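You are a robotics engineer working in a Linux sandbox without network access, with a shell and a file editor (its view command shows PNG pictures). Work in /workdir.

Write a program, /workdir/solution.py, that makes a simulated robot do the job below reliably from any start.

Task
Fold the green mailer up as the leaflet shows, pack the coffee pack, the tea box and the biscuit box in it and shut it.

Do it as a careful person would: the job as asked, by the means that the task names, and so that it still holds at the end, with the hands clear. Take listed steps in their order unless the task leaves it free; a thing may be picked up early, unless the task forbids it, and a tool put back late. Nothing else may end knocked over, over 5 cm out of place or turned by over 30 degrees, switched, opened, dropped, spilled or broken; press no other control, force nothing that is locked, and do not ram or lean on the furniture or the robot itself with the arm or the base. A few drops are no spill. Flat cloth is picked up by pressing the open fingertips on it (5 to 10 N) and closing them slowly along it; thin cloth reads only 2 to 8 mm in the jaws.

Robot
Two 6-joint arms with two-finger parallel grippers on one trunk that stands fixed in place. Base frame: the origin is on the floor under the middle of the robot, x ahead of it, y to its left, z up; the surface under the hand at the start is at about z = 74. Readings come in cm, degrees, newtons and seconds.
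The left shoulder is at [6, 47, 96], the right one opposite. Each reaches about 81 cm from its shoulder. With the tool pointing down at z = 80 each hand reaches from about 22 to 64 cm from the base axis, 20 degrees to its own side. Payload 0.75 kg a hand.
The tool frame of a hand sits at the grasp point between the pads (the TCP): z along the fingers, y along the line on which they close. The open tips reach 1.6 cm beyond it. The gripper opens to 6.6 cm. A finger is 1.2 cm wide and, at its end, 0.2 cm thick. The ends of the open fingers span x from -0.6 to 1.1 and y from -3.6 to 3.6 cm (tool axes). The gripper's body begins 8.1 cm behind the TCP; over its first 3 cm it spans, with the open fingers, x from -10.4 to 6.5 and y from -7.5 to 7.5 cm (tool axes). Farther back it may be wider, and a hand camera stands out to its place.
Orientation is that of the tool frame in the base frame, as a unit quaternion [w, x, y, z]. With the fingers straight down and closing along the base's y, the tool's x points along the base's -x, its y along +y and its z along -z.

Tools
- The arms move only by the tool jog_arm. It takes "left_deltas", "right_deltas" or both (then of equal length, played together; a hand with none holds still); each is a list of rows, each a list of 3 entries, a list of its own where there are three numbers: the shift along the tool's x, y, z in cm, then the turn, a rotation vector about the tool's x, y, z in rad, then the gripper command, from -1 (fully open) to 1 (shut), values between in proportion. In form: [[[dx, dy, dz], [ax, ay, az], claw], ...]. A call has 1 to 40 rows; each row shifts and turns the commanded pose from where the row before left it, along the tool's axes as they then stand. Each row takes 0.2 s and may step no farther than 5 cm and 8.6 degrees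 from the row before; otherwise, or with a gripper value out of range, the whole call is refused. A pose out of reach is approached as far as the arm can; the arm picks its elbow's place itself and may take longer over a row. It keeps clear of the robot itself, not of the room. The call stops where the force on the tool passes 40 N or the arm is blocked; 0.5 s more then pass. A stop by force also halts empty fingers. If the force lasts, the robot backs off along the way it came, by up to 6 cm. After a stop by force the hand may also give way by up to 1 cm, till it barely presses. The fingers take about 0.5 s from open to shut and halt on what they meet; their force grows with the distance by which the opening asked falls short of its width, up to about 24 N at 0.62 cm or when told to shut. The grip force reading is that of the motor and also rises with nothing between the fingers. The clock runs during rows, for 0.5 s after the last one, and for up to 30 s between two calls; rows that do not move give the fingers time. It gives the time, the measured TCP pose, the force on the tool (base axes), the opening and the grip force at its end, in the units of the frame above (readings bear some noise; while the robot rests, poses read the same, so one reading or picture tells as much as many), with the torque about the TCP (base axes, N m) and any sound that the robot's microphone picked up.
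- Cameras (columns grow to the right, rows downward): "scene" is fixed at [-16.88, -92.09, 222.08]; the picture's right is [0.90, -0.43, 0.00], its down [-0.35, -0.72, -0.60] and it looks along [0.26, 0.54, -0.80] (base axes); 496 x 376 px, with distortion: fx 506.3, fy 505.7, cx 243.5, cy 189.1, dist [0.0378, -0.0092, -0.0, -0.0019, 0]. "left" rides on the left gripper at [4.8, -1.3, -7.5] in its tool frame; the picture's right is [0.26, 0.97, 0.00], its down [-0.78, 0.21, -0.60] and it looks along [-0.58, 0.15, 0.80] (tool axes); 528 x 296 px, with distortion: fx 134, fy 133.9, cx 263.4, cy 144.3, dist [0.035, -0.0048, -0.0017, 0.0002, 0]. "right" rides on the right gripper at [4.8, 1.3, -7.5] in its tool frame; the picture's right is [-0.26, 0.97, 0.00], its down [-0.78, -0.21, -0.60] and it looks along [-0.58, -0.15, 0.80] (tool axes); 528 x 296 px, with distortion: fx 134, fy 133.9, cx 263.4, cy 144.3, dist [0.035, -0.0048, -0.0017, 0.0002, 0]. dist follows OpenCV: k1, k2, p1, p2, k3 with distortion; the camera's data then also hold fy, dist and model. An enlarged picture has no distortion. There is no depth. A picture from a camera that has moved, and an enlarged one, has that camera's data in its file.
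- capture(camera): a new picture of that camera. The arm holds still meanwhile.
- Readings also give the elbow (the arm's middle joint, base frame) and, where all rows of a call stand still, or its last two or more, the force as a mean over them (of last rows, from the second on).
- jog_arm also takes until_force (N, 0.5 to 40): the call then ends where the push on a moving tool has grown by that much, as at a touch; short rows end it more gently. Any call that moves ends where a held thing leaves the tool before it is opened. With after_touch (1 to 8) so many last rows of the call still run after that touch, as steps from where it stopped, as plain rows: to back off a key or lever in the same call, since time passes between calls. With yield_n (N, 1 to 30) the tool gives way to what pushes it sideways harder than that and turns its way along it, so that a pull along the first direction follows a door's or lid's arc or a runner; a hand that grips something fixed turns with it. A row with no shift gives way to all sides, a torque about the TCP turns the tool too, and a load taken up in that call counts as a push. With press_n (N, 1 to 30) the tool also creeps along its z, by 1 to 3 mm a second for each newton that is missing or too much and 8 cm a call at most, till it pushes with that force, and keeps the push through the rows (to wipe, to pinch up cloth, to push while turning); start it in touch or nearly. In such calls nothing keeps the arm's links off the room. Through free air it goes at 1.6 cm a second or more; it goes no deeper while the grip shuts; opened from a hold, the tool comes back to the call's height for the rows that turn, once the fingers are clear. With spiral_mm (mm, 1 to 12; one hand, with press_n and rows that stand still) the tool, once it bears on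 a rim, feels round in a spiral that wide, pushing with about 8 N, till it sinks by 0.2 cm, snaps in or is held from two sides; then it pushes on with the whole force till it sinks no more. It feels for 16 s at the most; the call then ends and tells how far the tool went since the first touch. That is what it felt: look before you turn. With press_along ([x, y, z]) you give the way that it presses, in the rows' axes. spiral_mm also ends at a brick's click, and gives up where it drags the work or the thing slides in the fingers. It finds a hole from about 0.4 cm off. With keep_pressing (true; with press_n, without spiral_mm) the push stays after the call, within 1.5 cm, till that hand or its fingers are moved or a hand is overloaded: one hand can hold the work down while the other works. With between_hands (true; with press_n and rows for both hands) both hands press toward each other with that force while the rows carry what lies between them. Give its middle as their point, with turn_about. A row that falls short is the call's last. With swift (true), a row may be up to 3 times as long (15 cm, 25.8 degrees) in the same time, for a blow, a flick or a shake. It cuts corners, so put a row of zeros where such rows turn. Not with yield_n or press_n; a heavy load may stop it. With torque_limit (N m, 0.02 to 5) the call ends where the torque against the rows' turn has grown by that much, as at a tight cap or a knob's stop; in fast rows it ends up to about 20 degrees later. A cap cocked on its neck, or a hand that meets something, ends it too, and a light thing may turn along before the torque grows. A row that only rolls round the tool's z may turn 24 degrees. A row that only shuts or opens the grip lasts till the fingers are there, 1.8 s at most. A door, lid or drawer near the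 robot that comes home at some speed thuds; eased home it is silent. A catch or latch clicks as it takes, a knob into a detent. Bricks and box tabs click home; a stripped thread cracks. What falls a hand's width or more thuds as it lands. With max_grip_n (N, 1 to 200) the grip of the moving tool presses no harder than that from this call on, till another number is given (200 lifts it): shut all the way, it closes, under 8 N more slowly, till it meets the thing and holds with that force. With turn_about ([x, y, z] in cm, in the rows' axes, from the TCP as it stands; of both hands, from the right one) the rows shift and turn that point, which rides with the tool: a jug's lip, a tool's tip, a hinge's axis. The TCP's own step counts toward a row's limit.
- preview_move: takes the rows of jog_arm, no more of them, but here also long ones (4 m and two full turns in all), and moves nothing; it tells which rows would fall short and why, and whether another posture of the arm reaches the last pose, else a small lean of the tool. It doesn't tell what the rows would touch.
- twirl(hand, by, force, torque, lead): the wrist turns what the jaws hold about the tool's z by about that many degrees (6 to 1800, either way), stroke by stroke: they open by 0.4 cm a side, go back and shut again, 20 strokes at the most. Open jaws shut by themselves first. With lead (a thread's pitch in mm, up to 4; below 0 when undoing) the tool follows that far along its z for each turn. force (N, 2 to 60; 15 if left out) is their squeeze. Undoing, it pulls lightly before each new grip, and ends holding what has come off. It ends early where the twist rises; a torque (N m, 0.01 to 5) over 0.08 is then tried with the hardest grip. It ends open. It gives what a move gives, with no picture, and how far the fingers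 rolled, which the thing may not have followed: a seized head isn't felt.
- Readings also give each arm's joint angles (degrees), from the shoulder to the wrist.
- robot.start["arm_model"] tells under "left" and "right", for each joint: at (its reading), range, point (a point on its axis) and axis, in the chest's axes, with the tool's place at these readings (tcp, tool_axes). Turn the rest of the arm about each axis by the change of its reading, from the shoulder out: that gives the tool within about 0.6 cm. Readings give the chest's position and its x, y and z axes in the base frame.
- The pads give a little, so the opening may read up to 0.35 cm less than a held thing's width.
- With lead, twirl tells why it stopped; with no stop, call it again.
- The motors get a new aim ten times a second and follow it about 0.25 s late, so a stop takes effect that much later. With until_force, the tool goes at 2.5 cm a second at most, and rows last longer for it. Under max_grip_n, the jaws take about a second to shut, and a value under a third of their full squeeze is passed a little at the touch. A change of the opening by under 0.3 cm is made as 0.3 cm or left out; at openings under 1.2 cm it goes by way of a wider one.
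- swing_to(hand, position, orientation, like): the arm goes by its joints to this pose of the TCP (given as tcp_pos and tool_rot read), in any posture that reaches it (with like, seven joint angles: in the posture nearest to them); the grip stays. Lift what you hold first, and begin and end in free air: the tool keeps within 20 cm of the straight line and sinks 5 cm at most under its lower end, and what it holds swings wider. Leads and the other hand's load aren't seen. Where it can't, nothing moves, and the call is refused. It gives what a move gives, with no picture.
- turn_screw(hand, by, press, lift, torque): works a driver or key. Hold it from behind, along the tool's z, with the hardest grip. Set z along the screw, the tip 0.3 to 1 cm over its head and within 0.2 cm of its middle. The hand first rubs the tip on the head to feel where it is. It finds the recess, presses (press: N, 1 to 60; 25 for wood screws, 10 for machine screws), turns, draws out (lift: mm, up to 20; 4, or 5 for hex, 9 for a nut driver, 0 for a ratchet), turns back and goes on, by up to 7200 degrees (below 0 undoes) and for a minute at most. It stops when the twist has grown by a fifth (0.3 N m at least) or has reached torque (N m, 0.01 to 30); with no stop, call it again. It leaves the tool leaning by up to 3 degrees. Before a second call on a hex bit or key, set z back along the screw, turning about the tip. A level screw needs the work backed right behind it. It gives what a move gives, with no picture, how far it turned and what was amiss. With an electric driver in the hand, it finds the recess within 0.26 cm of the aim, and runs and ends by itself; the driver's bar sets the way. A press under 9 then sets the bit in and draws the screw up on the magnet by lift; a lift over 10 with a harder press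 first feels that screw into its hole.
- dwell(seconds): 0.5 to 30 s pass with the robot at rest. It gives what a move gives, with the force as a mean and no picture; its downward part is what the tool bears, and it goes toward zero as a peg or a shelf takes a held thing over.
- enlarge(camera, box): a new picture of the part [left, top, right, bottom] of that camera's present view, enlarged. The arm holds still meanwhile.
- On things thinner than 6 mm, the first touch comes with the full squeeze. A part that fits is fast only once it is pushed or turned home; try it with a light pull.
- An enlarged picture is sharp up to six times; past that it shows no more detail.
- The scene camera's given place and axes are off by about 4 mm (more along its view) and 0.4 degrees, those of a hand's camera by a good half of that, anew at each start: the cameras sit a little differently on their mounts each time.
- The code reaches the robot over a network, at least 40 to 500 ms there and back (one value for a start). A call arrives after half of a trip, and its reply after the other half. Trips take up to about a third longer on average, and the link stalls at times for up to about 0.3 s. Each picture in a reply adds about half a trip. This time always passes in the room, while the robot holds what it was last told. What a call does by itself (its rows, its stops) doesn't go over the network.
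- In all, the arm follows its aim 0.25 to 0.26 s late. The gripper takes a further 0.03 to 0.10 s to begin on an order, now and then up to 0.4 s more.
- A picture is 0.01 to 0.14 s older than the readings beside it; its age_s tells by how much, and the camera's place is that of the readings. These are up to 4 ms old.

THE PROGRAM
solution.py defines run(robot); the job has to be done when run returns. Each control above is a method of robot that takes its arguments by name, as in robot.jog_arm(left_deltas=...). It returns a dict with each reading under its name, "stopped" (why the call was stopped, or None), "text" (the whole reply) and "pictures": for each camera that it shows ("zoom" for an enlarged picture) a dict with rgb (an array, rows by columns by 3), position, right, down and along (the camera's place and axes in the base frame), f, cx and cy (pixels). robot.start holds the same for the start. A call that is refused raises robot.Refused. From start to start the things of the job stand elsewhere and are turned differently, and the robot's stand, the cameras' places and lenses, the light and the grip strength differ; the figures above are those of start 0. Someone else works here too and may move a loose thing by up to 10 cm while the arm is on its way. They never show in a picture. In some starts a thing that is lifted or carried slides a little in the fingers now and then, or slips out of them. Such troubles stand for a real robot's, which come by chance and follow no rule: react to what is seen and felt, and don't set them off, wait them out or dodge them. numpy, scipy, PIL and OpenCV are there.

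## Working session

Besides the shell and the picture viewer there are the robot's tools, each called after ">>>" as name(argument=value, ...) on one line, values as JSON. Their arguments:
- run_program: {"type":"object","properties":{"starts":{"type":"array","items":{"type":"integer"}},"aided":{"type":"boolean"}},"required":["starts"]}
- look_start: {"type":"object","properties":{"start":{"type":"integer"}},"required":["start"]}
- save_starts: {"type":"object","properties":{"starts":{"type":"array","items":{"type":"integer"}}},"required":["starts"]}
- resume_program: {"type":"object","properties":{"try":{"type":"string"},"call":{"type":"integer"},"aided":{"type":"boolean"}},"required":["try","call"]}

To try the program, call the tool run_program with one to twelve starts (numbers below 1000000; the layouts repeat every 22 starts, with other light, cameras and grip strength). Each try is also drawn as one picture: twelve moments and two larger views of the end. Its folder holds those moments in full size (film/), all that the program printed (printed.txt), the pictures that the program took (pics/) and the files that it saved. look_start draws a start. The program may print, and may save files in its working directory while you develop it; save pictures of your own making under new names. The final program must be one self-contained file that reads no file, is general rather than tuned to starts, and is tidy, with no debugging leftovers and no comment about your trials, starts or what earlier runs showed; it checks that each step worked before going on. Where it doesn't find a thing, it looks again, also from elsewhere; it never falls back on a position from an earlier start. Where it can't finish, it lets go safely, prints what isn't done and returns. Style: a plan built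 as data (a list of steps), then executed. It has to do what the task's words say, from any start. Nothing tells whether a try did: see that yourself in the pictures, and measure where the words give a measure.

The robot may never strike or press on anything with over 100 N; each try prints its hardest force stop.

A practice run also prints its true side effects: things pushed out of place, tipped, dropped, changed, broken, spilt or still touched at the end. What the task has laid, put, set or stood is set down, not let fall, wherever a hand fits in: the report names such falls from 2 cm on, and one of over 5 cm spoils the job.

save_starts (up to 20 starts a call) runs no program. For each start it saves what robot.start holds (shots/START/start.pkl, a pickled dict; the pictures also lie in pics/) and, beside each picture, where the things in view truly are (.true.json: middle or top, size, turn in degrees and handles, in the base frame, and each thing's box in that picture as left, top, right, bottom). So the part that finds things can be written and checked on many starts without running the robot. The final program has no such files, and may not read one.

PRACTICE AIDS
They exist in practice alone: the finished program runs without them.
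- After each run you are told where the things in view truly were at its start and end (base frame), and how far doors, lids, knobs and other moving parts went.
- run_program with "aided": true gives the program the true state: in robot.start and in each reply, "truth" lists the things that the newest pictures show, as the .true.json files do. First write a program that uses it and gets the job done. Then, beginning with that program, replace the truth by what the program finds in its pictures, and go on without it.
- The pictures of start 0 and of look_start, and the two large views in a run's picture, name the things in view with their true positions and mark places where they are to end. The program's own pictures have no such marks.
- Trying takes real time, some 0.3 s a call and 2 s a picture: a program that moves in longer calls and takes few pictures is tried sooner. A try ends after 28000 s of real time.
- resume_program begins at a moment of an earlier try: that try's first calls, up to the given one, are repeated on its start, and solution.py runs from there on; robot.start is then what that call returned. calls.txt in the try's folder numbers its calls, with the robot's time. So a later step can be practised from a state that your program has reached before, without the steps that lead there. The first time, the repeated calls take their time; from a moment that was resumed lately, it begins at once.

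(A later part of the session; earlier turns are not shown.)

>>> run_program(starts=[123,124,131,132,134,135,136,137,138,139,140,141], aided=true)

```text
start 123: the program ran to its end; ended at 1704 s after 648 calls; force stops 0; side effects: none; picture: runs/101_start123/film.png
truly, at the start (base frame, cm): green mailer middle [26.7, 2.2, 74.1], turned -96.0 degrees; coffee pack middle [22.6, 34.0, 75.6], turned -172.0 degrees; green mailer inside top [27.1, 2.1, 74.3], turned -96.0 degrees; tea box middle [56.1, 26.0, 75.5], turned -170.0 degrees; biscuit box middle [35.8, -34.2, 75.3], turned 124.0 degrees; green mailer right back ear middle [34.6, -11.4, 74.1], turned to 0.0 degrees (shut 90.0, open 0.0); green mailer right lid wing middle [44.0, -11.1, 74.1], turned to 0.0 degrees (shut 90.0, open 0.0); green mailer right outer wall middle [25.4, -11.3, 74.1], turned to 0.0 degrees (shut 90.0, open 0.0); green mailer left back ear middle [37.0, 14.0, 74.1], turned to 0.0 degrees (shut 90.0, open 0.0); green mailer back wall middle [36.0, 1.3, 74.1], turned to -0.0 degrees (shut 90.0, open 0.0); green mailer left lid wing middle [46.3, 11.9, 74.1], turned to 0.0 degrees (shut 90.0, open 0.0); green mailer right wall top middle [25.1, -14.7, 74.1], turned to 0.0 degrees (shut 90.0, open 0.0); green mailer left inner wall middle [28.7, 22.5, 74.1], turned to 0.0 degrees (shut 90.0, open 0.0); green mailer left wall top middle [28.3, 19.1, 74.1], turned to 0.0 degrees (shut 90.0, open 0.0); green mailer right inner wall middle [24.7, -18.2, 74.1], turned to 0.0 degrees (shut 90.0, open 0.0); green mailer lid middle [45.1, 0.4, 74.1], turned to -0.0 degrees (shut 90.0, open 0.0)
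truly, at the end (base frame, cm): green mailer right wall top middle [36.6, -12.8, 80.4], turned to 93.6 degrees (shut 90.0, open 0.0); green mailer right outer wall middle [36.6, -13.1, 77.3], turned to 89.6 degrees (shut 90.0, open 0.0); green mailer right lid wing middle [36.7, -12.0, 77.9], turned to 89.0 degrees (shut 90.0, open 0.0); green mailer right inner wall middle [36.7, -12.4, 77.3], turned to 85.8 degrees (shut 90.0, open 0.0)
truly, parts that move: green mailer right back ear turns from 90 (shut) to 0 (open) degrees: 0 at the start, -72.3 to 148.6 on the way, 89.6 at the end; green mailer right lid wing turns from 90 (shut) to 0 (open) degrees: 0 at the start, -8.1 to 92.8 on the way, 89 at the end; green mailer right outer wall turns from 90 (shut) to 0 (open) degrees: 0 at the start, 0 to 90.4 on the way, 89.6 at the end; green mailer left back ear turns from 90 (shut) to 0 (open) degrees: 0 at the start, -72.7 to 150.4 on the way, 89.6 at the end; green mailer back wall turns from 90 (shut) to 0 (open) degrees: -0 at the start, -0.6 to 160.5 on the way, 91.2 at the end; green mailer left lid wing turns from 90 (shut) to 0 (open) degrees: 0 at the start, -14.7 to 90.2 on the way, 88.8 at the end; green mailer right wall top turns from 90 (shut) to 0 (open) degrees: 0 at the start, 0 to 99.7 on the way, 93.6 at the end; green mailer left inner wall turns from 90 (shut) to 0 (open) degrees: 0 at the start, 0 to 109.1 on the way, 86 at the end

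start 124: the program ran to its end; ended at 1569 s after 640 calls; force stops 0; side effects: none; picture: runs/101_start124/film.png
truly, at the start (base frame, cm): green mailer middle [23.4, 2.0, 74.1], turned -87.0 degrees; coffee pack middle [27.8, 34.9, 75.6], turned -55.0 degrees; green mailer inside top [23.8, 2.0, 74.3], turned -87.0 degrees; tea box middle [50.0, 24.1, 75.5], turned -42.0 degrees; biscuit box middle [35.2, -31.9, 75.3], turned -60.0 degrees; green mailer right back ear middle [33.3, -10.2, 74.1], turned to 0.0 degrees (shut 90.0, open 0.0); green mailer right lid wing middle [42.6, -8.4, 74.1], turned to 0.0 degrees (shut 90.0, open 0.0); green mailer back wall middle [32.7, 2.6, 74.1], turned to -0.0 degrees (shut 90.0, open 0.0); green mailer right outer wall middle [24.2, -11.5, 74.1], turned to 0.0 degrees (shut 90.0, open 0.0); green mailer lid middle [41.8, 3.1, 74.1], turned to -0.0 degrees (shut 90.0, open 0.0); green mailer right wall top middle [24.4, -15.0, 74.1], turned to 0.0 degrees (shut 90.0, open 0.0); green mailer right inner wall middle [24.6, -18.4, 74.1], turned to 0.0 degrees (shut 90.0, open 0.0); green mailer tuck flap middle [50.6, 3.6, 74.1], turned to -0.0 degrees (shut 90.0, open 0.0); green mailer left lid wing middle [41.2, 14.6, 74.1], turned to 0.0 degrees (shut 90.0, open 0.0); green mailer left back ear middle [31.8, 15.3, 74.1], turned to 0.0 degrees (shut 90.0, open 0.0); green mailer left inner wall middle [22.2, 22.4, 74.1], turned to 0.0 degrees (shut 90.0, open 0.0)
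truly, at the end (base frame, cm): green mailer right wall top middle [36.0, -13.2, 80.4], turned to 93.8 degrees (shut 90.0, open 0.0); green mailer right outer wall middle [36.0, -13.5, 77.3], turned to 89.6 degrees (shut 90.0, open 0.0); green mailer right lid wing middle [36.2, -12.4, 77.9], turned to 89.0 degrees (shut 90.0, open 0.0); green mailer right inner wall middle [36.1, -12.8, 77.3], turned to 85.6 degrees (shut 90.0, open 0.0)
truly, parts that move: green mailer right back ear turns from 90 (shut) to 0 (open) degrees: 0 at the start, -69.7 to 146.9 on the way, 89.6 at the end; green mailer right lid wing turns from 90 (shut) to 0 (open) degrees: 0 at the start, -8.1 to 91.8 on the way, 89 at the end; green mailer back wall turns from 90 (shut) to 0 (open) degrees: -0 at the start, -0.6 to 159.9 on the way, 91.2 at the end; green mailer right outer wall turns from 90 (shut) to 0 (open) degrees: 0 at the start, 0 to 90.4 on the way, 89.6 at the end; green mailer lid turns from 90 (shut) to 0 (open) degrees: -0 at the start, -50.6 to 91.1 on the way, 91.1 at the end; green mailer right wall top turns from 90 (shut) to 0 (open) degrees: 0 at the start, 0 to 99.5 on the way, 93.8 at the end; green mailer right inner wall turns from 90 (shut) to 0 (open) degrees: 0 at the start, 0 to 110.1 on the way, 85.6 at the end; green mailer tuck flap turns from 90 (shut) to 0 (open) degrees: -0 at the start, -0.7 to 110.8 on the way, 88.5 at the end

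start 131: the program ran to its end; ended at 1606 s after 675 calls; force stops 0; side effects: none; picture: runs/101_start131/film.png
truly, at the start (base frame, cm): green mailer middle [30.3, 7.1, 74.1], turned -99.0 degrees; coffee pack middle [26.6, 45.8, 75.6], turned 135.0 degrees; green mailer inside top [30.7, 7.1, 74.3], turned -99.0 degrees; tea box middle [51.4, 27.9, 75.5], turned 100.0 degrees; biscuit box middle [30.7, -31.3, 75.3], turned -26.0 degrees; green mailer right outer wall middle [28.2, -6.2, 74.1], turned to 0.0 degrees (shut 90.0, open 0.0); green mailer right wall top middle [27.7, -9.7, 74.1], turned to 0.0 degrees (shut 90.0, open 0.0); green mailer right back ear middle [37.4, -6.9, 74.1], turned to 0.0 degrees (shut 90.0, open 0.0); green mailer right front ear middle [19.3, -4.1, 74.1], turned to -0.0 degrees (shut 90.0, open 0.0); green mailer right inner wall middle [27.2, -13.1, 74.1], turned to 0.0 degrees (shut 90.0, open 0.0); green mailer back wall middle [39.5, 5.7, 74.1], turned to -0.0 degrees (shut 90.0, open 0.0); green mailer front wall middle [21.1, 8.5, 74.1], turned to 0.0 degrees (shut 90.0, open 0.0); green mailer right lid wing middle [46.8, -7.1, 74.1], turned to 0.0 degrees (shut 90.0, open 0.0); green mailer lid middle [48.5, 4.3, 74.1], turned to -0.0 degrees (shut 90.0, open 0.0); green mailer left outer wall middle [32.4, 20.5, 74.1], turned to 0.0 degrees (shut 90.0, open 0.0); green mailer left inner wall middle [33.4, 27.3, 74.1], turned to 0.0 degrees (shut 90.0, open 0.0)
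truly, at the end (base frame, cm): green mailer right wall top middle [34.7, -12.4, 80.4], turned to 94.8 degrees (shut 90.0, open 0.0); green mailer right outer wall middle [34.6, -12.7, 77.3], turned to 89.6 degrees (shut 90.0, open 0.0); green mailer right lid wing middle [34.8, -11.6, 77.9], turned to 89.0 degrees (shut 90.0, open 0.0); green mailer right inner wall middle [34.7, -12.0, 77.3], turned to 84.6 degrees (shut 90.0, open 0.0)
truly, parts that move: green mailer right outer wall turns from 90 (shut) to 0 (open) degrees: 0 at the start, 0 to 90.4 on the way, 89.6 at the end; green mailer right wall top turns from 90 (shut) to 0 (open) degrees: 0 at the start, 0 to 99.7 on the way, 94.8 at the end; green mailer right back ear turns from 90 (shut) to 0 (open) degrees: 0 at the start, -68.5 to 145.6 on the way, 89.6 at the end; green mailer right front ear turns from 90 (shut) to 0 (open) degrees: -0 at the start, -1.3 to 154.7 on the way, 89.5 at the end; green mailer right inner wall turns from 90 (shut) to 0 (open) degrees: 0 at the start, 0 to 108.2 on the way, 84.6 at the end; green mailer back wall turns from 90 (shut) to 0 (open) degrees: -0 at the start, -0.6 to 159.8 on the way, 91.2 at the end; green mailer front wall turns from 90 (shut) to 0 (open) degrees: 0 at the start, 0 to 135.3 on the way, 89.2 at the end; green mailer right lid wing turns from 90 (shut) to 0 (open) degrees: 0 at the start, -8 to 91.6 on the way, 89 at the end

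start 132: the program ran to its end; ended at 1689 s after 684 calls; force stops 0; side effects: none; picture: runs/101_start132/film.png
truly, at the start (base frame, cm): green mailer middle [29.9, 0.9, 74.1], turned -100.0 degrees; coffee pack middle [25.1, 29.6, 75.6], turned 113.0 degrees; green mailer inside top [30.3, 0.8, 74.3], turned -100.0 degrees; tea box middle [41.2, 30.8, 75.5], turned 127.0 degrees; biscuit box middle [28.6, -34.8, 75.3], turned 3.0 degrees; green mailer left inner wall middle [33.5, 21.0, 74.1], turned to 0.0 degrees (shut 90.0, open 0.0); green mailer left wall top middle [32.9, 17.6, 74.1], turned to 0.0 degrees (shut 90.0, open 0.0); green mailer left back ear middle [41.2, 11.8, 74.1], turned to 0.0 degrees (shut 90.0, open 0.0); green mailer left outer wall middle [32.3, 14.1, 74.1], turned to 0.0 degrees (shut 90.0, open 0.0); green mailer left lid wing middle [50.2, 8.9, 74.1], turned to 0.0 degrees (shut 90.0, open 0.0); green mailer left front ear middle [23.1, 15.0, 74.1], turned to -0.0 degrees (shut 90.0, open 0.0); green mailer right outer wall middle [27.5, -12.4, 74.1], turned to 0.0 degrees (shut 90.0, open 0.0); green mailer right wall top middle [26.9, -15.9, 74.1], turned to 0.0 degrees (shut 90.0, open 0.0); green mailer right front ear middle [18.6, -10.0, 74.1], turned to -0.0 degrees (shut 90.0, open 0.0); green mailer right back ear middle [36.6, -13.3, 74.1], turned to 0.0 degrees (shut 90.0, open 0.0); green mailer right inner wall middle [26.3, -19.2, 74.1], turned to 0.0 degrees (shut 90.0, open 0.0)
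truly, at the end (base frame, cm): green mailer middle [36.6, -2.9, 74.1], turned -96.0 degrees; green mailer right wall top middle [35.5, -12.9, 80.4], turned to 94.8 degrees (shut 90.0, open 0.0); green mailer right outer wall middle [35.5, -13.2, 77.3], turned to 89.6 degrees (shut 90.0, open 0.0); green mailer right lid wing middle [35.6, -12.1, 77.9], turned to 89.0 degrees (shut 90.0, open 0.0); green mailer right inner wall middle [35.5, -12.5, 77.3], turned to 84.6 degrees (shut 90.0, open 0.0)
truly, parts that move: green mailer left inner wall turns from 90 (shut) to 0 (open) degrees: 0 at the start, 0 to 109.8 on the way, 84.6 at the end; green mailer left wall top turns from 90 (shut) to 0 (open) degrees: 0 at the start, -0.5 to 98 on the way, 94.7 at the end; green mailer left back ear turns from 90 (shut) to 0 (open) degrees: 0 at the start, -72.3 to 151.3 on the way, 89.6 at the end; green mailer left outer wall turns from 90 (shut) to 0 (open) degrees: 0 at the start, -0.1 to 90.4 on the way, 89.6 at the end; green mailer left lid wing turns from 90 (shut) to 0 (open) degrees: 0 at the start, -18.3 to 90.4 on the way, 89 at the end; green mailer left front ear turns from 90 (shut) to 0 (open) degrees: -0 at the start, -4.7 to 156.3 on the way, 89.5 at the end; green mailer right outer wall turns from 90 (shut) to 0 (open) degrees: 0 at the start, 0 to 90.4 on the way, 89.6 at the end; green mailer right wall top turns from 90 (shut) to 0 (open) degrees: 0 at the start, 0 to 99.4 on the way, 94.8 at the end

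start 134: the program ran to its end; ended at 1571 s after 635 calls; force stops 0; side effects: none; picture: runs/101_start134/film.png
truly, at the start (base frame, cm): green mailer middle [29.8, 2.7, 74.1], turned -118.0 degrees; coffee pack middle [23.4, 33.0, 75.6], turned 137.0 degrees; green mailer inside top [30.2, 2.6, 74.3], turned -118.0 degrees; tea box middle [48.6, 33.1, 75.5], turned -95.0 degrees; biscuit box middle [48.1, -32.5, 75.3], turned 161.0 degrees; green mailer right back ear middle [32.0, -12.8, 74.1], turned to 0.0 degrees (shut 90.0, open 0.0); green mailer back wall middle [38.1, -1.6, 74.1], turned to -0.0 degrees (shut 90.0, open 0.0); green mailer right lid wing middle [40.9, -16.1, 74.1], turned to 0.0 degrees (shut 90.0, open 0.0); green mailer left inner wall middle [39.4, 20.8, 74.1], turned to 0.0 degrees (shut 90.0, open 0.0); green mailer right outer wall middle [23.5, -9.2, 74.1], turned to 0.0 degrees (shut 90.0, open 0.0); green mailer left wall top middle [37.8, 17.8, 74.1], turned to 0.0 degrees (shut 90.0, open 0.0); green mailer lid middle [46.2, -5.9, 74.1], turned to -0.0 degrees (shut 90.0, open 0.0); green mailer left front ear middle [27.7, 18.3, 74.1], turned to -0.0 degrees (shut 90.0, open 0.0); green mailer left outer wall middle [36.2, 14.7, 74.1], turned to 0.0 degrees (shut 90.0, open 0.0); green mailer right wall top middle [21.9, -12.3, 74.1], turned to 0.0 degrees (shut 90.0, open 0.0); green mailer right inner wall middle [20.3, -15.3, 74.1], turned to 0.0 degrees (shut 90.0, open 0.0)
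truly, at the end (base frame, cm): green mailer middle [37.4, -3.2, 74.1], turned -94.0 degrees; green mailer right wall top middle [36.6, -13.2, 80.4], turned to 94.8 degrees (shut 90.0, open 0.0); green mailer right outer wall middle [36.6, -13.6, 77.3], turned to 89.6 degrees (shut 90.0, open 0.0); green mailer right lid wing middle [36.7, -12.4, 77.9], turned to 89.0 degrees (shut 90.0, open 0.0); green mailer right inner wall middle [36.6, -12.8, 77.3], turned to 84.6 degrees (shut 90.0, open 0.0)
truly, parts that move: green mailer right back ear turns from 90 (shut) to 0 (open) degrees: 0 at the start, -73.4 to 151.6 on the way, 89.6 at the end; green mailer back wall turns from 90 (shut) to 0 (open) degrees: -0 at the start, -0.5 to 160.6 on the way, 91 at the end; green mailer right lid wing turns from 90 (shut) to 0 (open) degrees: 0 at the start, -8.2 to 92 on the way, 89 at the end; green mailer left inner wall turns from 90 (shut) to 0 (open) degrees: 0 at the start, 0 to 109.1 on the way, 85.1 at the end; green mailer right outer wall turns from 90 (shut) to 0 (open) degrees: 0 at the start, 0 to 90.4 on the way, 89.6 at the end; green mailer left wall top turns from 90 (shut) to 0 (open) degrees: 0 at the start, -0.6 to 99 on the way, 94.4 at the end; green mailer lid turns from 90 (shut) to 0 (open) degrees: -0 at the start, -51.4 to 91.2 on the way, 91.2 at the end; green mailer left front ear turns from 90 (shut) to 0 (open) degrees: -0 at the start, -1.4 to 151.2 on the way, 89.5 at the end

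start 135: the program ran to its end; ended at 1520 s after 638 calls; force stops 0; side effects: none; picture: runs/101_start135/film.png
truly, at the start (base frame, cm): green mailer middle [23.7, 0.2, 74.1], turned -85.0 degrees; coffee pack middle [29.1, 36.5, 75.6], turned -63.0 degrees; green mailer inside top [24.1, 0.2, 74.3], turned -85.0 degrees; tea box middle [52.2, 27.9, 75.5], turned -49.0 degrees; biscuit box middle [42.7, -30.3, 75.3], turned 104.0 degrees; green mailer back wall middle [33.0, 0.9, 74.1], turned to -0.0 degrees (shut 90.0, open 0.0); green mailer right back ear middle [33.8, -11.8, 74.1], turned to 0.0 degrees (shut 90.0, open 0.0); green mailer right outer wall middle [24.8, -13.3, 74.1], turned to 0.0 degrees (shut 90.0, open 0.0); green mailer left lid wing middle [41.3, 13.1, 74.1], turned to 0.0 degrees (shut 90.0, open 0.0); green mailer left back ear middle [31.8, 13.6, 74.1], turned to 0.0 degrees (shut 90.0, open 0.0); green mailer right wall top middle [25.0, -16.8, 74.1], turned to 0.0 degrees (shut 90.0, open 0.0); green mailer left inner wall middle [22.1, 20.5, 74.1], turned to 0.0 degrees (shut 90.0, open 0.0); green mailer front wall middle [14.4, -0.6, 74.1], turned to 0.0 degrees (shut 90.0, open 0.0); green mailer lid middle [42.1, 1.6, 74.1], turned to -0.0 degrees (shut 90.0, open 0.0); green mailer right front ear middle [15.6, -13.3, 74.1], turned to -0.0 degrees (shut 90.0, open 0.0); green mailer right lid wing middle [43.1, -9.9, 74.1], turned to 0.0 degrees (shut 90.0, open 0.0)
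truly, at the end (base frame, cm): green mailer right wall top middle [35.5, -13.4, 80.4], turned to 93.2 degrees (shut 90.0, open 0.0); green mailer right outer wall middle [35.4, -13.7, 77.3], turned to 89.6 degrees (shut 90.0, open 0.0); green mailer right lid wing middle [35.6, -12.6, 77.9], turned to 88.9 degrees (shut 90.0, open 0.0); green mailer right inner wall middle [35.5, -13.0, 77.3], turned to 86.3 degrees (shut 90.0, open 0.0)
truly, parts that move: green mailer back wall turns from 90 (shut) to 0 (open) degrees: -0 at the start, -0.6 to 159.9 on the way, 91.2 at the end; green mailer right back ear turns from 90 (shut) to 0 (open) degrees: 0 at the start, -70 to 149.1 on the way, 89.6 at the end; green mailer right outer wall turns from 90 (shut) to 0 (open) degrees: 0 at the start, 0 to 90.4 on the way, 89.6 at the end; green mailer left lid wing turns from 90 (shut) to 0 (open) degrees: 0 at the start, -14 to 91.3 on the way, 89 at the end; green mailer left back ear turns from 90 (shut) to 0 (open) degrees: 0 at the start, -70.9 to 151.1 on the way, 89.6 at the end; green mailer right wall top turns from 90 (shut) to 0 (open) degrees: 0 at the start, 0 to 99.4 on the way, 93.2 at the end; green mailer left inner wall turns from 90 (shut) to 0 (open) degrees: 0 at the start, 0 to 110 on the way, 85.7 at the end; green mailer front wall turns from 90 (shut) to 0 (open) degrees: 0 at the start, 0 to 136.1 on the way, 89.2 at the end

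start 136: the program ran to its end; ended at 2036 s after 768 calls; force stops 0; side effects: none; picture: runs/101_start136/film.png
truly, at the start (base frame, cm): green mailer middle [29.8, 0.0, 74.1], turned -85.0 degrees; coffee pack middle [29.4, 33.6, 75.6], turned -122.0 degrees; green mailer inside top [30.2, 0.0, 74.3], turned -85.0 degrees; tea box middle [55.0, 29.3, 75.5], turned -99.0 degrees; biscuit box middle [21.9, -35.0, 75.3], turned 107.0 degrees; green mailer left back ear middle [37.9, 13.4, 74.1], turned to 0.0 degrees (shut 90.0, open 0.0); green mailer left inner wall middle [28.1, 20.3, 74.1], turned to 0.0 degrees (shut 90.0, open 0.0); green mailer left wall top middle [28.4, 16.9, 74.1], turned to 0.0 degrees (shut 90.0, open 0.0); green mailer left outer wall middle [28.7, 13.4, 74.1], turned to 0.0 degrees (shut 90.0, open 0.0); green mailer left lid wing middle [47.3, 13.0, 74.1], turned to 0.0 degrees (shut 90.0, open 0.0); green mailer back wall middle [39.1, 0.7, 74.1], turned to -0.0 degrees (shut 90.0, open 0.0); green mailer lid middle [48.2, 1.5, 74.1], turned to -0.0 degrees (shut 90.0, open 0.0); green mailer right inner wall middle [31.5, -20.4, 74.1], turned to 0.0 degrees (shut 90.0, open 0.0); green mailer front wall middle [20.6, -0.8, 74.1], turned to 0.0 degrees (shut 90.0, open 0.0); green mailer tuck flap middle [57.0, 2.2, 74.1], turned to -0.0 degrees (shut 90.0, open 0.0); green mailer right wall top middle [31.2, -17.0, 74.1], turned to 0.0 degrees (shut 90.0, open 0.0)
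truly, at the end (base frame, cm): green mailer middle [37.3, -3.1, 74.1], turned -98.0 degrees; green mailer right wall top middle [36.0, -13.0, 80.4], turned to 94.7 degrees (shut 90.0, open 0.0); green mailer right outer wall middle [35.9, -13.3, 77.3], turned to 89.6 degrees (shut 90.0, open 0.0); green mailer right lid wing middle [36.1, -12.2, 77.9], turned to 89.0 degrees (shut 90.0, open 0.0); green mailer right inner wall middle [36.0, -12.6, 77.3], turned to 84.6 degrees (shut 90.0, open 0.0)
truly, parts that move: green mailer left back ear turns from 90 (shut) to 0 (open) degrees: 0 at the start, -71.6 to 150.1 on the way, 89.6 at the end; green mailer left inner wall turns from 90 (shut) to 0 (open) degrees: 0 at the start, 0 to 110.1 on the way, 85.7 at the end; green mailer left wall top turns from 90 (shut) to 0 (open) degrees: 0 at the start, -0.6 to 98.6 on the way, 93.8 at the end; green mailer left outer wall turns from 90 (shut) to 0 (open) degrees: 0 at the start, -0.1 to 90.4 on the way, 89.6 at the end; green mailer left lid wing turns from 90 (shut) to 0 (open) degrees: 0 at the start, -9 to 91.5 on the way, 88.9 at the end; green mailer back wall turns from 90 (shut) to 0 (open) degrees: -0 at the start, -0.8 to 160.1 on the way, 91 at the end; green mailer lid turns from 90 (shut) to 0 (open) degrees: -0 at the start, -50.7 to 91.2 on the way, 91.2 at the end; green mailer right inner wall turns from 90 (shut) to 0 (open) degrees: 0 at the start, -0.1 to 109.1 on the way, 84.6 at the end

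start 137: the program ran to its end; ended at 1807 s after 671 calls; force stops 1, the hardest at 40 N; side effects: none; picture: runs/101_start137/film.png
truly, at the start (base frame, cm): green mailer middle [28.8, 5.4, 74.1], turned -80.0 degrees; coffee pack middle [33.4, 35.1, 75.6], turned -163.0 degrees; green mailer inside top [29.2, 5.5, 74.3], turned -80.0 degrees; tea box middle [45.6, 30.5, 75.5], turned -164.0 degrees; biscuit box middle [27.5, -37.1, 75.3], turned -123.0 degrees; green mailer right outer wall middle [31.1, -7.9, 74.1], turned to 0.0 degrees (shut 90.0, open 0.0); green mailer right back ear middle [40.0, -5.6, 74.1], turned to 0.0 degrees (shut 90.0, open 0.0); green mailer right wall top middle [31.7, -11.3, 74.1], turned to 0.0 degrees (shut 90.0, open 0.0); green mailer right inner wall middle [32.3, -14.7, 74.1], turned to 0.0 degrees (shut 90.0, open 0.0); green mailer back wall middle [38.0, 7.0, 74.1], turned to -0.0 degrees (shut 90.0, open 0.0); green mailer right front ear middle [22.0, -8.7, 74.1], turned to -0.0 degrees (shut 90.0, open 0.0); green mailer right lid wing middle [49.1, -2.8, 74.1], turned to 0.0 degrees (shut 90.0, open 0.0); green mailer left lid wing middle [45.2, 19.9, 74.1], turned to 0.0 degrees (shut 90.0, open 0.0); green mailer left back ear middle [35.7, 19.5, 74.1], turned to 0.0 degrees (shut 90.0, open 0.0); green mailer front wall middle [19.7, 3.9, 74.1], turned to 0.0 degrees (shut 90.0, open 0.0); green mailer lid middle [47.0, 8.5, 74.1], turned to -0.0 degrees (shut 90.0, open 0.0)
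truly, at the end (base frame, cm): green mailer right wall top middle [35.2, -12.6, 80.4], turned to 93.7 degrees (shut 90.0, open 0.0); green mailer right outer wall middle [35.1, -12.9, 77.3], turned to 89.6 degrees (shut 90.0, open 0.0); green mailer right lid wing middle [35.3, -11.8, 77.9], turned to 89.0 degrees (shut 90.0, open 0.0); green mailer right inner wall middle [35.2, -12.2, 77.3], turned to 85.7 degrees (shut 90.0, open 0.0)
truly, parts that move: green mailer right outer wall turns from 90 (shut) to 0 (open) degrees: 0 at the start, 0 to 90.4 on the way, 89.6 at the end; green mailer right back ear turns from 90 (shut) to 0 (open) degrees: 0 at the start, -71.5 to 148.2 on the way, 89.6 at the end; green mailer right wall top turns from 90 (shut) to 0 (open) degrees: 0 at the start, 0 to 99.6 on the way, 93.7 at the end; green mailer right inner wall turns from 90 (shut) to 0 (open) degrees: 0 at the start, -0.1 to 108.2 on the way, 85.7 at the end; green mailer back wall turns from 90 (shut) to 0 (open) degrees: -0 at the start, -0.6 to 160.4 on the way, 91 at the end; green mailer right front ear turns from 90 (shut) to 0 (open) degrees: -0 at the start, -0.9 to 151.9 on the way, 89.5 at the end; green mailer right lid wing turns from 90 (shut) to 0 (open) degrees: 0 at the start, -8.4 to 91.6 on the way, 89 at the end; green mailer left lid wing turns from 90 (shut) to 0 (open) degrees: 0 at the start, -13.7 to 91.2 on the way, 88.9 at the end

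start 138: the program ran to its end; ended at 809 s after 487 calls; force stops 1, the hardest at 49 N; side effects: none; picture: runs/101_start138/film.png
truly, at the start (base frame, cm): green mailer middle [32.0, 2.1, 74.1], turned -85.0 degrees; coffee pack middle [24.9, 37.5, 75.6], turned 31.0 degrees; green mailer inside top [32.4, 2.2, 74.3], turned -85.0 degrees; tea box middle [43.1, 31.2, 75.5], turned -96.0 degrees; biscuit box middle [25.5, -30.1, 75.3], turned 51.0 degrees; green mailer right outer wall middle [33.2, -11.3, 74.1], turned to 0.0 degrees (shut 90.0, open 0.0); green mailer right wall top middle [33.5, -14.8, 74.1], turned to 0.0 degrees (shut 90.0, open 0.0); green mailer right back ear middle [42.3, -9.7, 74.1], turned to 0.0 degrees (shut 90.0, open 0.0); green mailer right inner wall middle [33.8, -18.2, 74.1], turned to 0.0 degrees (shut 90.0, open 0.0); green mailer right front ear middle [24.0, -11.4, 74.1], turned to -0.0 degrees (shut 90.0, open 0.0); green mailer back wall middle [41.3, 3.0, 74.1], turned to -0.0 degrees (shut 90.0, open 0.0); green mailer left inner wall middle [30.1, 22.5, 74.1], turned to 0.0 degrees (shut 90.0, open 0.0); green mailer left wall top middle [30.5, 19.1, 74.1], turned to 0.0 degrees (shut 90.0, open 0.0); green mailer left back ear middle [40.0, 15.7, 74.1], turned to 0.0 degrees (shut 90.0, open 0.0); green mailer left outer wall middle [30.8, 15.6, 74.1], turned to 0.0 degrees (shut 90.0, open 0.0); green mailer front wall middle [22.8, 1.3, 74.1], turned to 0.0 degrees (shut 90.0, open 0.0)
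truly, at the end (base frame, cm): green mailer middle [32.0, 2.1, 74.1], turned -85.0 degrees; coffee pack middle [30.9, 36.8, 75.6], turned 42.0 degrees; green mailer inside top [32.4, 2.2, 74.3], turned -85.0 degrees; tea box middle [44.2, 39.0, 75.5], turned -90.0 degrees; biscuit box middle [29.9, -39.2, 75.3], turned 88.0 degrees; green mailer left inner wall middle [30.1, 22.5, 74.1], turned to 0.0 degrees (shut 90.0, open 0.0); green mailer left wall top middle [30.5, 19.1, 74.1], turned to 0.0 degrees (shut 90.0, open 0.0); green mailer right inner wall middle [33.8, -18.2, 74.1], turned to 0.0 degrees (shut 90.0, open 0.0); green mailer left outer wall middle [30.8, 15.6, 74.1], turned to 0.0 degrees (shut 90.0, open 0.0); green mailer left front ear middle [21.7, 14.0, 74.1], turned to -0.0 degrees (shut 90.0, open 0.0); green mailer right wall top middle [33.5, -14.8, 74.1], turned to 0.0 degrees (shut 90.0, open 0.0)
truly, parts that move: green mailer right outer wall turns from 90 (shut) to 0 (open) degrees: 0 at the start, 0 to 0 on the way, 0 at the end; green mailer right wall top turns from 90 (shut) to 0 (open) degrees: 0 at the start, 0 to 0 on the way, 0 at the end; green mailer right back ear turns from 90 (shut) to 0 (open) degrees: 0 at the start, 0 to 0 on the way, 0 at the end; green mailer right inner wall turns from 90 (shut) to 0 (open) degrees: 0 at the start, 0 to 0 on the way, 0 at the end; green mailer right front ear turns from 90 (shut) to 0 (open) degrees: -0 at the start, -0 to -0 on the way, -0 at the end; green mailer back wall turns from 90 (shut) to 0 (open) degrees: -0 at the start, -0 to -0 on the way, -0 at the end; green mailer left inner wall turns from 90 (shut) to 0 (open) degrees: 0 at the start, 0 to 0 on the way, 0 at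 the end; green mailer left wall top turns from 90 (shut) to 0 (open) degrees: 0 at the start, 0 to 0 on the way, 0 at the end

start 139: the program ran to its end; ended at 1755 s after 626 calls; force stops 0; side effects: none; picture: runs/101_start139/film.png
truly, at the start (base frame, cm): green mailer middle [28.0, 6.8, 74.1], turned -102.0 degrees; coffee pack middle [33.1, 40.1, 75.6], turned 173.0 degrees; green mailer inside top [28.4, 6.7, 74.3], turned -102.0 degrees; tea box middle [46.6, 24.3, 75.5], turned -134.0 degrees; biscuit box middle [42.5, -36.4, 75.3], turned -155.0 degrees; green mailer left inner wall middle [32.1, 26.8, 74.1], turned to 0.0 degrees (shut 90.0, open 0.0); green mailer left back ear middle [39.6, 17.4, 74.1], turned to 0.0 degrees (shut 90.0, open 0.0); green mailer left wall top middle [31.4, 23.4, 74.1], turned to 0.0 degrees (shut 90.0, open 0.0); green mailer left lid wing middle [48.5, 14.4, 74.1], turned to 0.0 degrees (shut 90.0, open 0.0); green mailer left outer wall middle [30.7, 20.0, 74.1], turned to 0.0 degrees (shut 90.0, open 0.0); green mailer right outer wall middle [25.3, -6.4, 74.1], turned to 0.0 degrees (shut 90.0, open 0.0); green mailer right wall top middle [24.6, -9.8, 74.1], turned to 0.0 degrees (shut 90.0, open 0.0); green mailer right back ear middle [34.5, -7.5, 74.1], turned to 0.0 degrees (shut 90.0, open 0.0); green mailer right inner wall middle [23.9, -13.2, 74.1], turned to 0.0 degrees (shut 90.0, open 0.0); green mailer right front ear middle [16.5, -3.8, 74.1], turned to -0.0 degrees (shut 90.0, open 0.0); green mailer back wall middle [37.2, 4.9, 74.1], turned to -0.0 degrees (shut 90.0, open 0.0)
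truly, at the end (base frame, cm): green mailer middle [37.2, -2.9, 74.1], turned -100.0 degrees; green mailer right wall top middle [35.4, -12.8, 80.4], turned to 93.6 degrees (shut 90.0, open 0.0); green mailer right outer wall middle [35.3, -13.1, 77.3], turned to 89.6 degrees (shut 90.0, open 0.0); green mailer right lid wing middle [35.5, -12.0, 77.9], turned to 88.7 degrees (shut 90.0, open 0.0); green mailer right inner wall middle [35.5, -12.4, 77.3], turned to 86.1 degrees (shut 90.0, open 0.0)
truly, parts that move: green mailer left inner wall turns from 90 (shut) to 0 (open) degrees: 0 at the start, 0 to 109.2 on the way, 85.9 at the end; green mailer left back ear turns from 90 (shut) to 0 (open) degrees: 0 at the start, -72.3 to 150.7 on the way, 89.6 at the end; green mailer left wall top turns from 90 (shut) to 0 (open) degrees: 0 at the start, -0.7 to 99.4 on the way, 93.6 at the end; green mailer left lid wing turns from 90 (shut) to 0 (open) degrees: 0 at the start, -13 to 93.8 on the way, 88.9 at the end; green mailer left outer wall turns from 90 (shut) to 0 (open) degrees: 0 at the start, -0.1 to 90.4 on the way, 89.6 at the end; green mailer right outer wall turns from 90 (shut) to 0 (open) degrees: 0 at the start, 0 to 90.4 on the way, 89.6 at the end; green mailer right wall top turns from 90 (shut) to 0 (open) degrees: 0 at the start, 0 to 99.2 on the way, 93.6 at the end; green mailer right back ear turns from 90 (shut) to 0 (open) degrees: 0 at the start, -71.6 to 144.7 on the way, 89.6 at the end

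start 140: the program ran to its end; ended at 1556 s after 646 calls; force stops 0; side effects: none; picture: runs/101_start140/film.png
truly, at the start (base frame, cm): green mailer middle [30.4, 6.4, 74.1], turned -71.0 degrees; coffee pack middle [23.3, 40.5, 75.6], turned 10.0 degrees; green mailer inside top [30.8, 6.6, 74.3], turned -71.0 degrees; tea box middle [40.0, 36.6, 75.5], turned -162.0 degrees; biscuit box middle [50.7, -34.4, 75.3], turned 173.0 degrees; green mailer right outer wall middle [34.9, -6.3, 74.1], turned to 0.0 degrees (shut 90.0, open 0.0); green mailer right wall top middle [36.0, -9.6, 74.1], turned to 0.0 degrees (shut 90.0, open 0.0); green mailer right back ear middle [43.3, -2.6, 74.1], turned to 0.0 degrees (shut 90.0, open 0.0); green mailer right inner wall middle [37.1, -12.8, 74.1], turned to 0.0 degrees (shut 90.0, open 0.0); green mailer right front ear middle [26.0, -8.6, 74.1], turned to -0.0 degrees (shut 90.0, open 0.0); green mailer back wall middle [39.2, 9.5, 74.1], turned to -0.0 degrees (shut 90.0, open 0.0); green mailer front wall middle [21.7, 3.4, 74.1], turned to 0.0 degrees (shut 90.0, open 0.0); green mailer right lid wing middle [51.7, 1.7, 74.1], turned to 0.0 degrees (shut 90.0, open 0.0); green mailer lid middle [47.9, 12.5, 74.1], turned to -0.0 degrees (shut 90.0, open 0.0); green mailer left lid wing middle [44.1, 23.5, 74.1], turned to 0.0 degrees (shut 90.0, open 0.0); green mailer left back ear middle [34.9, 21.5, 74.1], turned to 0.0 degrees (shut 90.0, open 0.0)
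truly, at the end (base frame, cm): green mailer right wall top middle [35.5, -13.1, 80.4], turned to 94.8 degrees (shut 90.0, open 0.0); green mailer right outer wall middle [35.4, -13.5, 77.3], turned to 89.6 degrees (shut 90.0, open 0.0); green mailer right lid wing middle [35.7, -12.4, 77.9], turned to 89.0 degrees (shut 90.0, open 0.0); green mailer right inner wall middle [35.6, -12.8, 77.3], turned to 84.6 degrees (shut 90.0, open 0.0)
truly, parts that move: green mailer right outer wall turns from 90 (shut) to 0 (open) degrees: 0 at the start, 0 to 90.4 on the way, 89.6 at the end; green mailer right wall top turns from 90 (shut) to 0 (open) degrees: 0 at the start, 0 to 99.7 on the way, 94.8 at the end; green mailer right back ear turns from 90 (shut) to 0 (open) degrees: 0 at the start, -70.7 to 148.4 on the way, 89.6 at the end; green mailer right inner wall turns from 90 (shut) to 0 (open) degrees: 0 at the start, -0.1 to 109.8 on the way, 84.6 at the end; green mailer right front ear turns from 90 (shut) to 0 (open) degrees: -0 at the start, -0.7 to 153.3 on the way, 89.5 at the end; green mailer back wall turns from 90 (shut) to 0 (open) degrees: -0 at the start, -0.5 to 160 on the way, 91 at the end; green mailer front wall turns from 90 (shut) to 0 (open) degrees: 0 at the start, 0 to 134.4 on the way, 89.3 at the end; green mailer right lid wing turns from 90 (shut) to 0 (open) degrees: 0 at the start, -8.1 to 90.5 on the way, 89 at the end

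start 141: the program ran to its end; ended at 1576 s after 644 calls; force stops 0; side effects: none; picture: runs/101_start141/film.png
truly, at the start (base frame, cm): green mailer middle [32.1, 9.2, 74.1], turned -117.0 degrees; coffee pack middle [30.6, 45.2, 75.6], turned 71.0 degrees; green mailer inside top [32.4, 9.0, 74.3], turned -117.0 degrees; tea box middle [50.5, 34.3, 75.5], turned -74.0 degrees; biscuit box middle [43.6, -33.0, 75.3], turned 13.0 degrees; green mailer right outer wall middle [26.0, -2.9, 74.1], turned to 0.0 degrees (shut 90.0, open 0.0); green mailer right wall top middle [24.5, -6.0, 74.1], turned to 0.0 degrees (shut 90.0, open 0.0); green mailer right back ear middle [34.6, -6.3, 74.1], turned to 0.0 degrees (shut 90.0, open 0.0); green mailer right inner wall middle [22.9, -9.1, 74.1], turned to 0.0 degrees (shut 90.0, open 0.0); green mailer right front ear middle [18.2, 1.9, 74.1], turned to -0.0 degrees (shut 90.0, open 0.0); green mailer back wall middle [40.4, 5.0, 74.1], turned to -0.0 degrees (shut 90.0, open 0.0); green mailer left inner wall middle [41.2, 27.4, 74.1], turned to 0.0 degrees (shut 90.0, open 0.0); green mailer front wall middle [23.8, 13.3, 74.1], turned to 0.0 degrees (shut 90.0, open 0.0); green mailer left wall top middle [39.7, 24.3, 74.1], turned to 0.0 degrees (shut 90.0, open 0.0); green mailer right lid wing middle [43.5, -9.5, 74.1], turned to 0.0 degrees (shut 90.0, open 0.0); green mailer left outer wall middle [38.1, 21.2, 74.1], turned to 0.0 degrees (shut 90.0, open 0.0)
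truly, at the end (base frame, cm): green mailer right wall top middle [35.6, -13.1, 80.4], turned to 93.7 degrees (shut 90.0, open 0.0); green mailer right outer wall middle [35.6, -13.4, 77.3], turned to 89.6 degrees (shut 90.0, open 0.0); green mailer right lid wing middle [35.7, -12.3, 77.9], turned to 88.9 degrees (shut 90.0, open 0.0); green mailer right inner wall middle [35.6, -12.7, 77.3], turned to 85.8 degrees (shut 90.0, open 0.0)
truly, parts that move: green mailer right outer wall turns from 90 (shut) to 0 (open) degrees: 0 at the start, 0 to 90.4 on the way, 89.6 at the end; green mailer right wall top turns from 90 (shut) to 0 (open) degrees: 0 at the start, 0 to 99.5 on the way, 93.7 at the end; green mailer right back ear turns from 90 (shut) to 0 (open) degrees: 0 at the start, -69.5 to 145.3 on the way, 89.6 at the end; green mailer right inner wall turns from 90 (shut) to 0 (open) degrees: 0 at the start, 0 to 110.1 on the way, 85.8 at the end; green mailer right front ear turns from 90 (shut) to 0 (open) degrees: -0 at the start, -1.2 to 152.6 on the way, 89.5 at the end; green mailer back wall turns from 90 (shut) to 0 (open) degrees: -0 at the start, -0.6 to 159.9 on the way, 91.2 at the end; green mailer left inner wall turns from 90 (shut) to 0 (open) degrees: 0 at the start, 0 to 109 on the way, 84.6 at the end; green mailer front wall turns from 90 (shut) to 0 (open) degrees: 0 at the start, 0 to 135 on the way, 89.2 at the end
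```

```bash
cd /workdir; cut -c1-230 runs/101_start138/log.txt | head -70; cat sm.py | head -30
```

```text
[0] find the blank and the goods  t=0
   cal [32.  2.  5.] [31.88  2.22  5.4 ] off [-0.12  0.12  0.4 ] [0.96 0.96 0.98 1.  ] [array([-0.54,  0.33, -0.05,  1.27,  0.68, -2.7 ]), array([-0.39,  0.03,  0.02,  1.99, -0.32, -1.06])]
   good #45 tea 21 [43.1 31.9 -6. ] 0.9 err [ 0.11  0.62 -0.4 ] 
   good #45 bis 21 [ 25.4 -30.2 142.1] 0.98 err [ 0.02 -0.17  0.7 ] 
   good #45 cof 21 [ 24.5  38.4 114. ] 0.88 err [-0.33  0.78 -7.4 ] 
[45] set the tea box aside  t=76
   good #50 tea 2 [43.1 30.9 -5.4] 0.93 err [ 0.11 -0.38  0.2 ] 
   good #52 tea 1 [43.2 31.3 -2. ] 0.97 err [0.26 0.02 3.6 ] 
   good #67 tea 2 [43.7 39.1  7. ] 0.89 err [-0.38 -0.06  6.6 ] 
[67] set the biscuit box aside  t=162
   good #70 bis 1 [ 25.5 -30.  323. ] 0.99 err [ 0.11 -0.02  1.6 ] 
   good #72 bis 1 [ 25.5 -29.9 320.9] 0.99 err [ 0.11  0.04 -0.5 ] 
   good #87 bis 2 [ 30.  -39.1  -1.5] 0.99 err [0.22 0.02 0.1 ] 
[87] set the coffee pack aside  t=198
   good #90 cof 1 [24.1 42.6 81.5] 0.88 err [ -0.73   4.93 -39.9 ] 
   good #92 cof 1 None None  
set the coffee pack aside: the coffee pack is not in the jaws
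   look #105 [31.9  2.2  5.4]  err [0.   0.01 0.01] [1.0, 1.0, 0.98, 0.98, 0.99] 
[105] set the coffee pack aside  t=233
   good #110 cof 2 None None  
   good #114 cof 3 [ 30.1  37.  120.6] 0.66 err [-0.32  0.68 -5.8 ] 
   good #118 cof 2 None None  
   good #122 cof 3 [ 30.5  36.9 150. ] 0.65 err [ 0.11  0.59 23.6 ] 
   good #126 cof 2 None None  
   good #130 cof 3 [ 30.6  36.8 149.4] 0.63 err [ 0.17  0.53 23.  ] 
   good #134 cof 2 None None  
   good #138 cof 3 [ 30.4  36.8 158.5] 0.63 err [ 0.02  0.53 32.1 ] 
   good #142 cof 2 None None  
   good #146 cof 3 [ 30.2  37.  150. ] 0.63 err [-0.13  0.68 23.6 ] 
set the coffee pack aside: the hand cannot get over the coffee pack
   look #155 [31.9  2.2  5.4]  err [0.01 0.02 0.01] [1.0, 1.0, 0.98, 0.98, 0.99] 
[155] set the coffee pack aside  t=311
   good #160 cof 2 None None  
   good #164 cof 3 [ 30.2  36.9 148.8] 0.62 err [-0.13  0.62 22.4 ] 
   good #168 cof 2 None None  
   good #172 cof 3 [ 30.5  36.5 146. ] 0.65 err [ 0.08  0.22 19.6 ] 
   good #176 cof 2 [ 26.   41.5 175.5] 0.74 err [-4.41  5.16 49.1 ] 
   good #178 cof 1 [ 25.9  40.5 352.1] 0.7 err [-4.47  4.16 45.7 ] 
   STOP 179 stopped in row 6 (left hand): the force on the tool passed its limit at 49 N (th
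set the coffee pack aside: an arm was stopped: stopped in row 6 (left hand): the force on the tool passed its limit at 49 N (the readings are from after the stop); the commanded pose is now the measured one
   look #192 [31.9  2.2  5.4]  err [0.01 0.01 0.01] [1.0, 1.0, 0.98, 0.98, 0.99] 
[192] set the coffee pack aside  t=370
   good #195 cof 1 [ 33.5  32.8 120.5] 0.79 err [ 3.2  -3.64 -5.9 ] SIDE
   good #197 cof 1 None None  
set the coffee pack aside: the coffee pack is not in the jaws
   look #210 [31.9  2.2  5.4]  err [0.01 0.01 0.01] [1.0, 1.0, 0.98, 0.98, 0.99] 
[210] set the coffee pack aside  t=404
   good #215 cof 2 [ 29.5  37.3 131.1] 0.75 err [-1.32  0.38 -1.3 ] SIDE
   good #217 cof 1 [ 30.6  39.6 355.4] 0.97 err [-0.17  2.71 43.  ] 
   good #221 cof 2 None None  
   good #225 cof 3 [ 30.4  37.  150. ] 0.63 err [-0.43  0.08 17.6 ] 
   good #229 cof 2 None None  
   good #233 cof 3 [ 30.   37.  121.5] 0.61 err [ -0.78   0.08 -10.9 ] 
   good #237 cof 2 None None  
   good #241 cof 3 [ 30.5  37.6 120. ] 0.62 err [ -0.32   0.68 -12.4 ] 
   good #245 cof 2 None None  
   good #249 cof 3 [ 30.4  36.8 149.4] 0.64 err [-0.37 -0.1  17.  ] 
set the coffee pack aside: the hand cannot get over the coffee pack
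   look #258 [31.9  2.2  5.4]  err [-0.    0.01 -0.  ] [1.0, 1.0, 0.98, 0.98, 0.99] 
[258] set the coffee pack aside  t=477
   good #263 cof 2 None None  
   good #267 cof 3 [ 30.   37.  121.5] 0.62 err [ -0.78   0.08 -10.9 ] 
   good #271 cof 2 None None  
   good #275 cof 3 [ 30.6  37.3 159.4] 0.63 err [-0.18  0.39 27.  ] 
   good #279 cof 2 None None  
   good #283 cof 3 [ 30.8  37.9 150. ] 0.63 err [ 0.07  0.94 17.6 ] 
   good #287 cof 2 None None  
   good #291 cof 3 [ 30.   37.  121.5] 0.61 err [ -0.78   0.08 -10.9 ] 
   good #295 cof 2 None None  
   good #299 cof 3 [ 30.6  37.4 134. ] 0.61 err [-0.18  0.48  1.6 ] 
"""sm.py RUN : compact summary of each start's log"""
import sys,glob,re
for d in sorted(glob.glob(f'/workdir/runs/{sys.argv[1]}_start*'),key=lambda d:int(d.split('start')[-1])):
    L=open(d+'/log.txt').read().split('\n'); steps=[]; notes=[]
    for l in L:
        m=re.match(r'\[(\d+)\] (.*?)  t=',l)
        if m: steps.append((m[2],m[1]))
        elif l.startswith(('   STOP','   TEXT')):
            if 'heard' not in l and 'left the tool' not in l: notes.append(re.sub(r'approached as far as the arm can: |\(1 is at the shoulder\)|"','',l.strip())[:int(sys.argv[2]) if sys.argv[2:] else 110])
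        elif l and not l.startswith((' ','calls','UNDONE','ALL')): notes.append(f'@{steps[-1][1] if steps else 0} '+l[:90])
    names=[s for s,_ in steps]
    rep=[f"{n}×{names.count(n)}@{dict(steps[::-1])[n]}" for n in dict.fromkeys(names) if names.count(n)>1]
    print('==',d.split('start')[-1],[l for l in L if l.startswith(('UNDONE','ALL'))],L[-2][:40],'|','; '.join(rep).replace(' the ',' '))
    for n in notes[:5]: print('     ',n)
```

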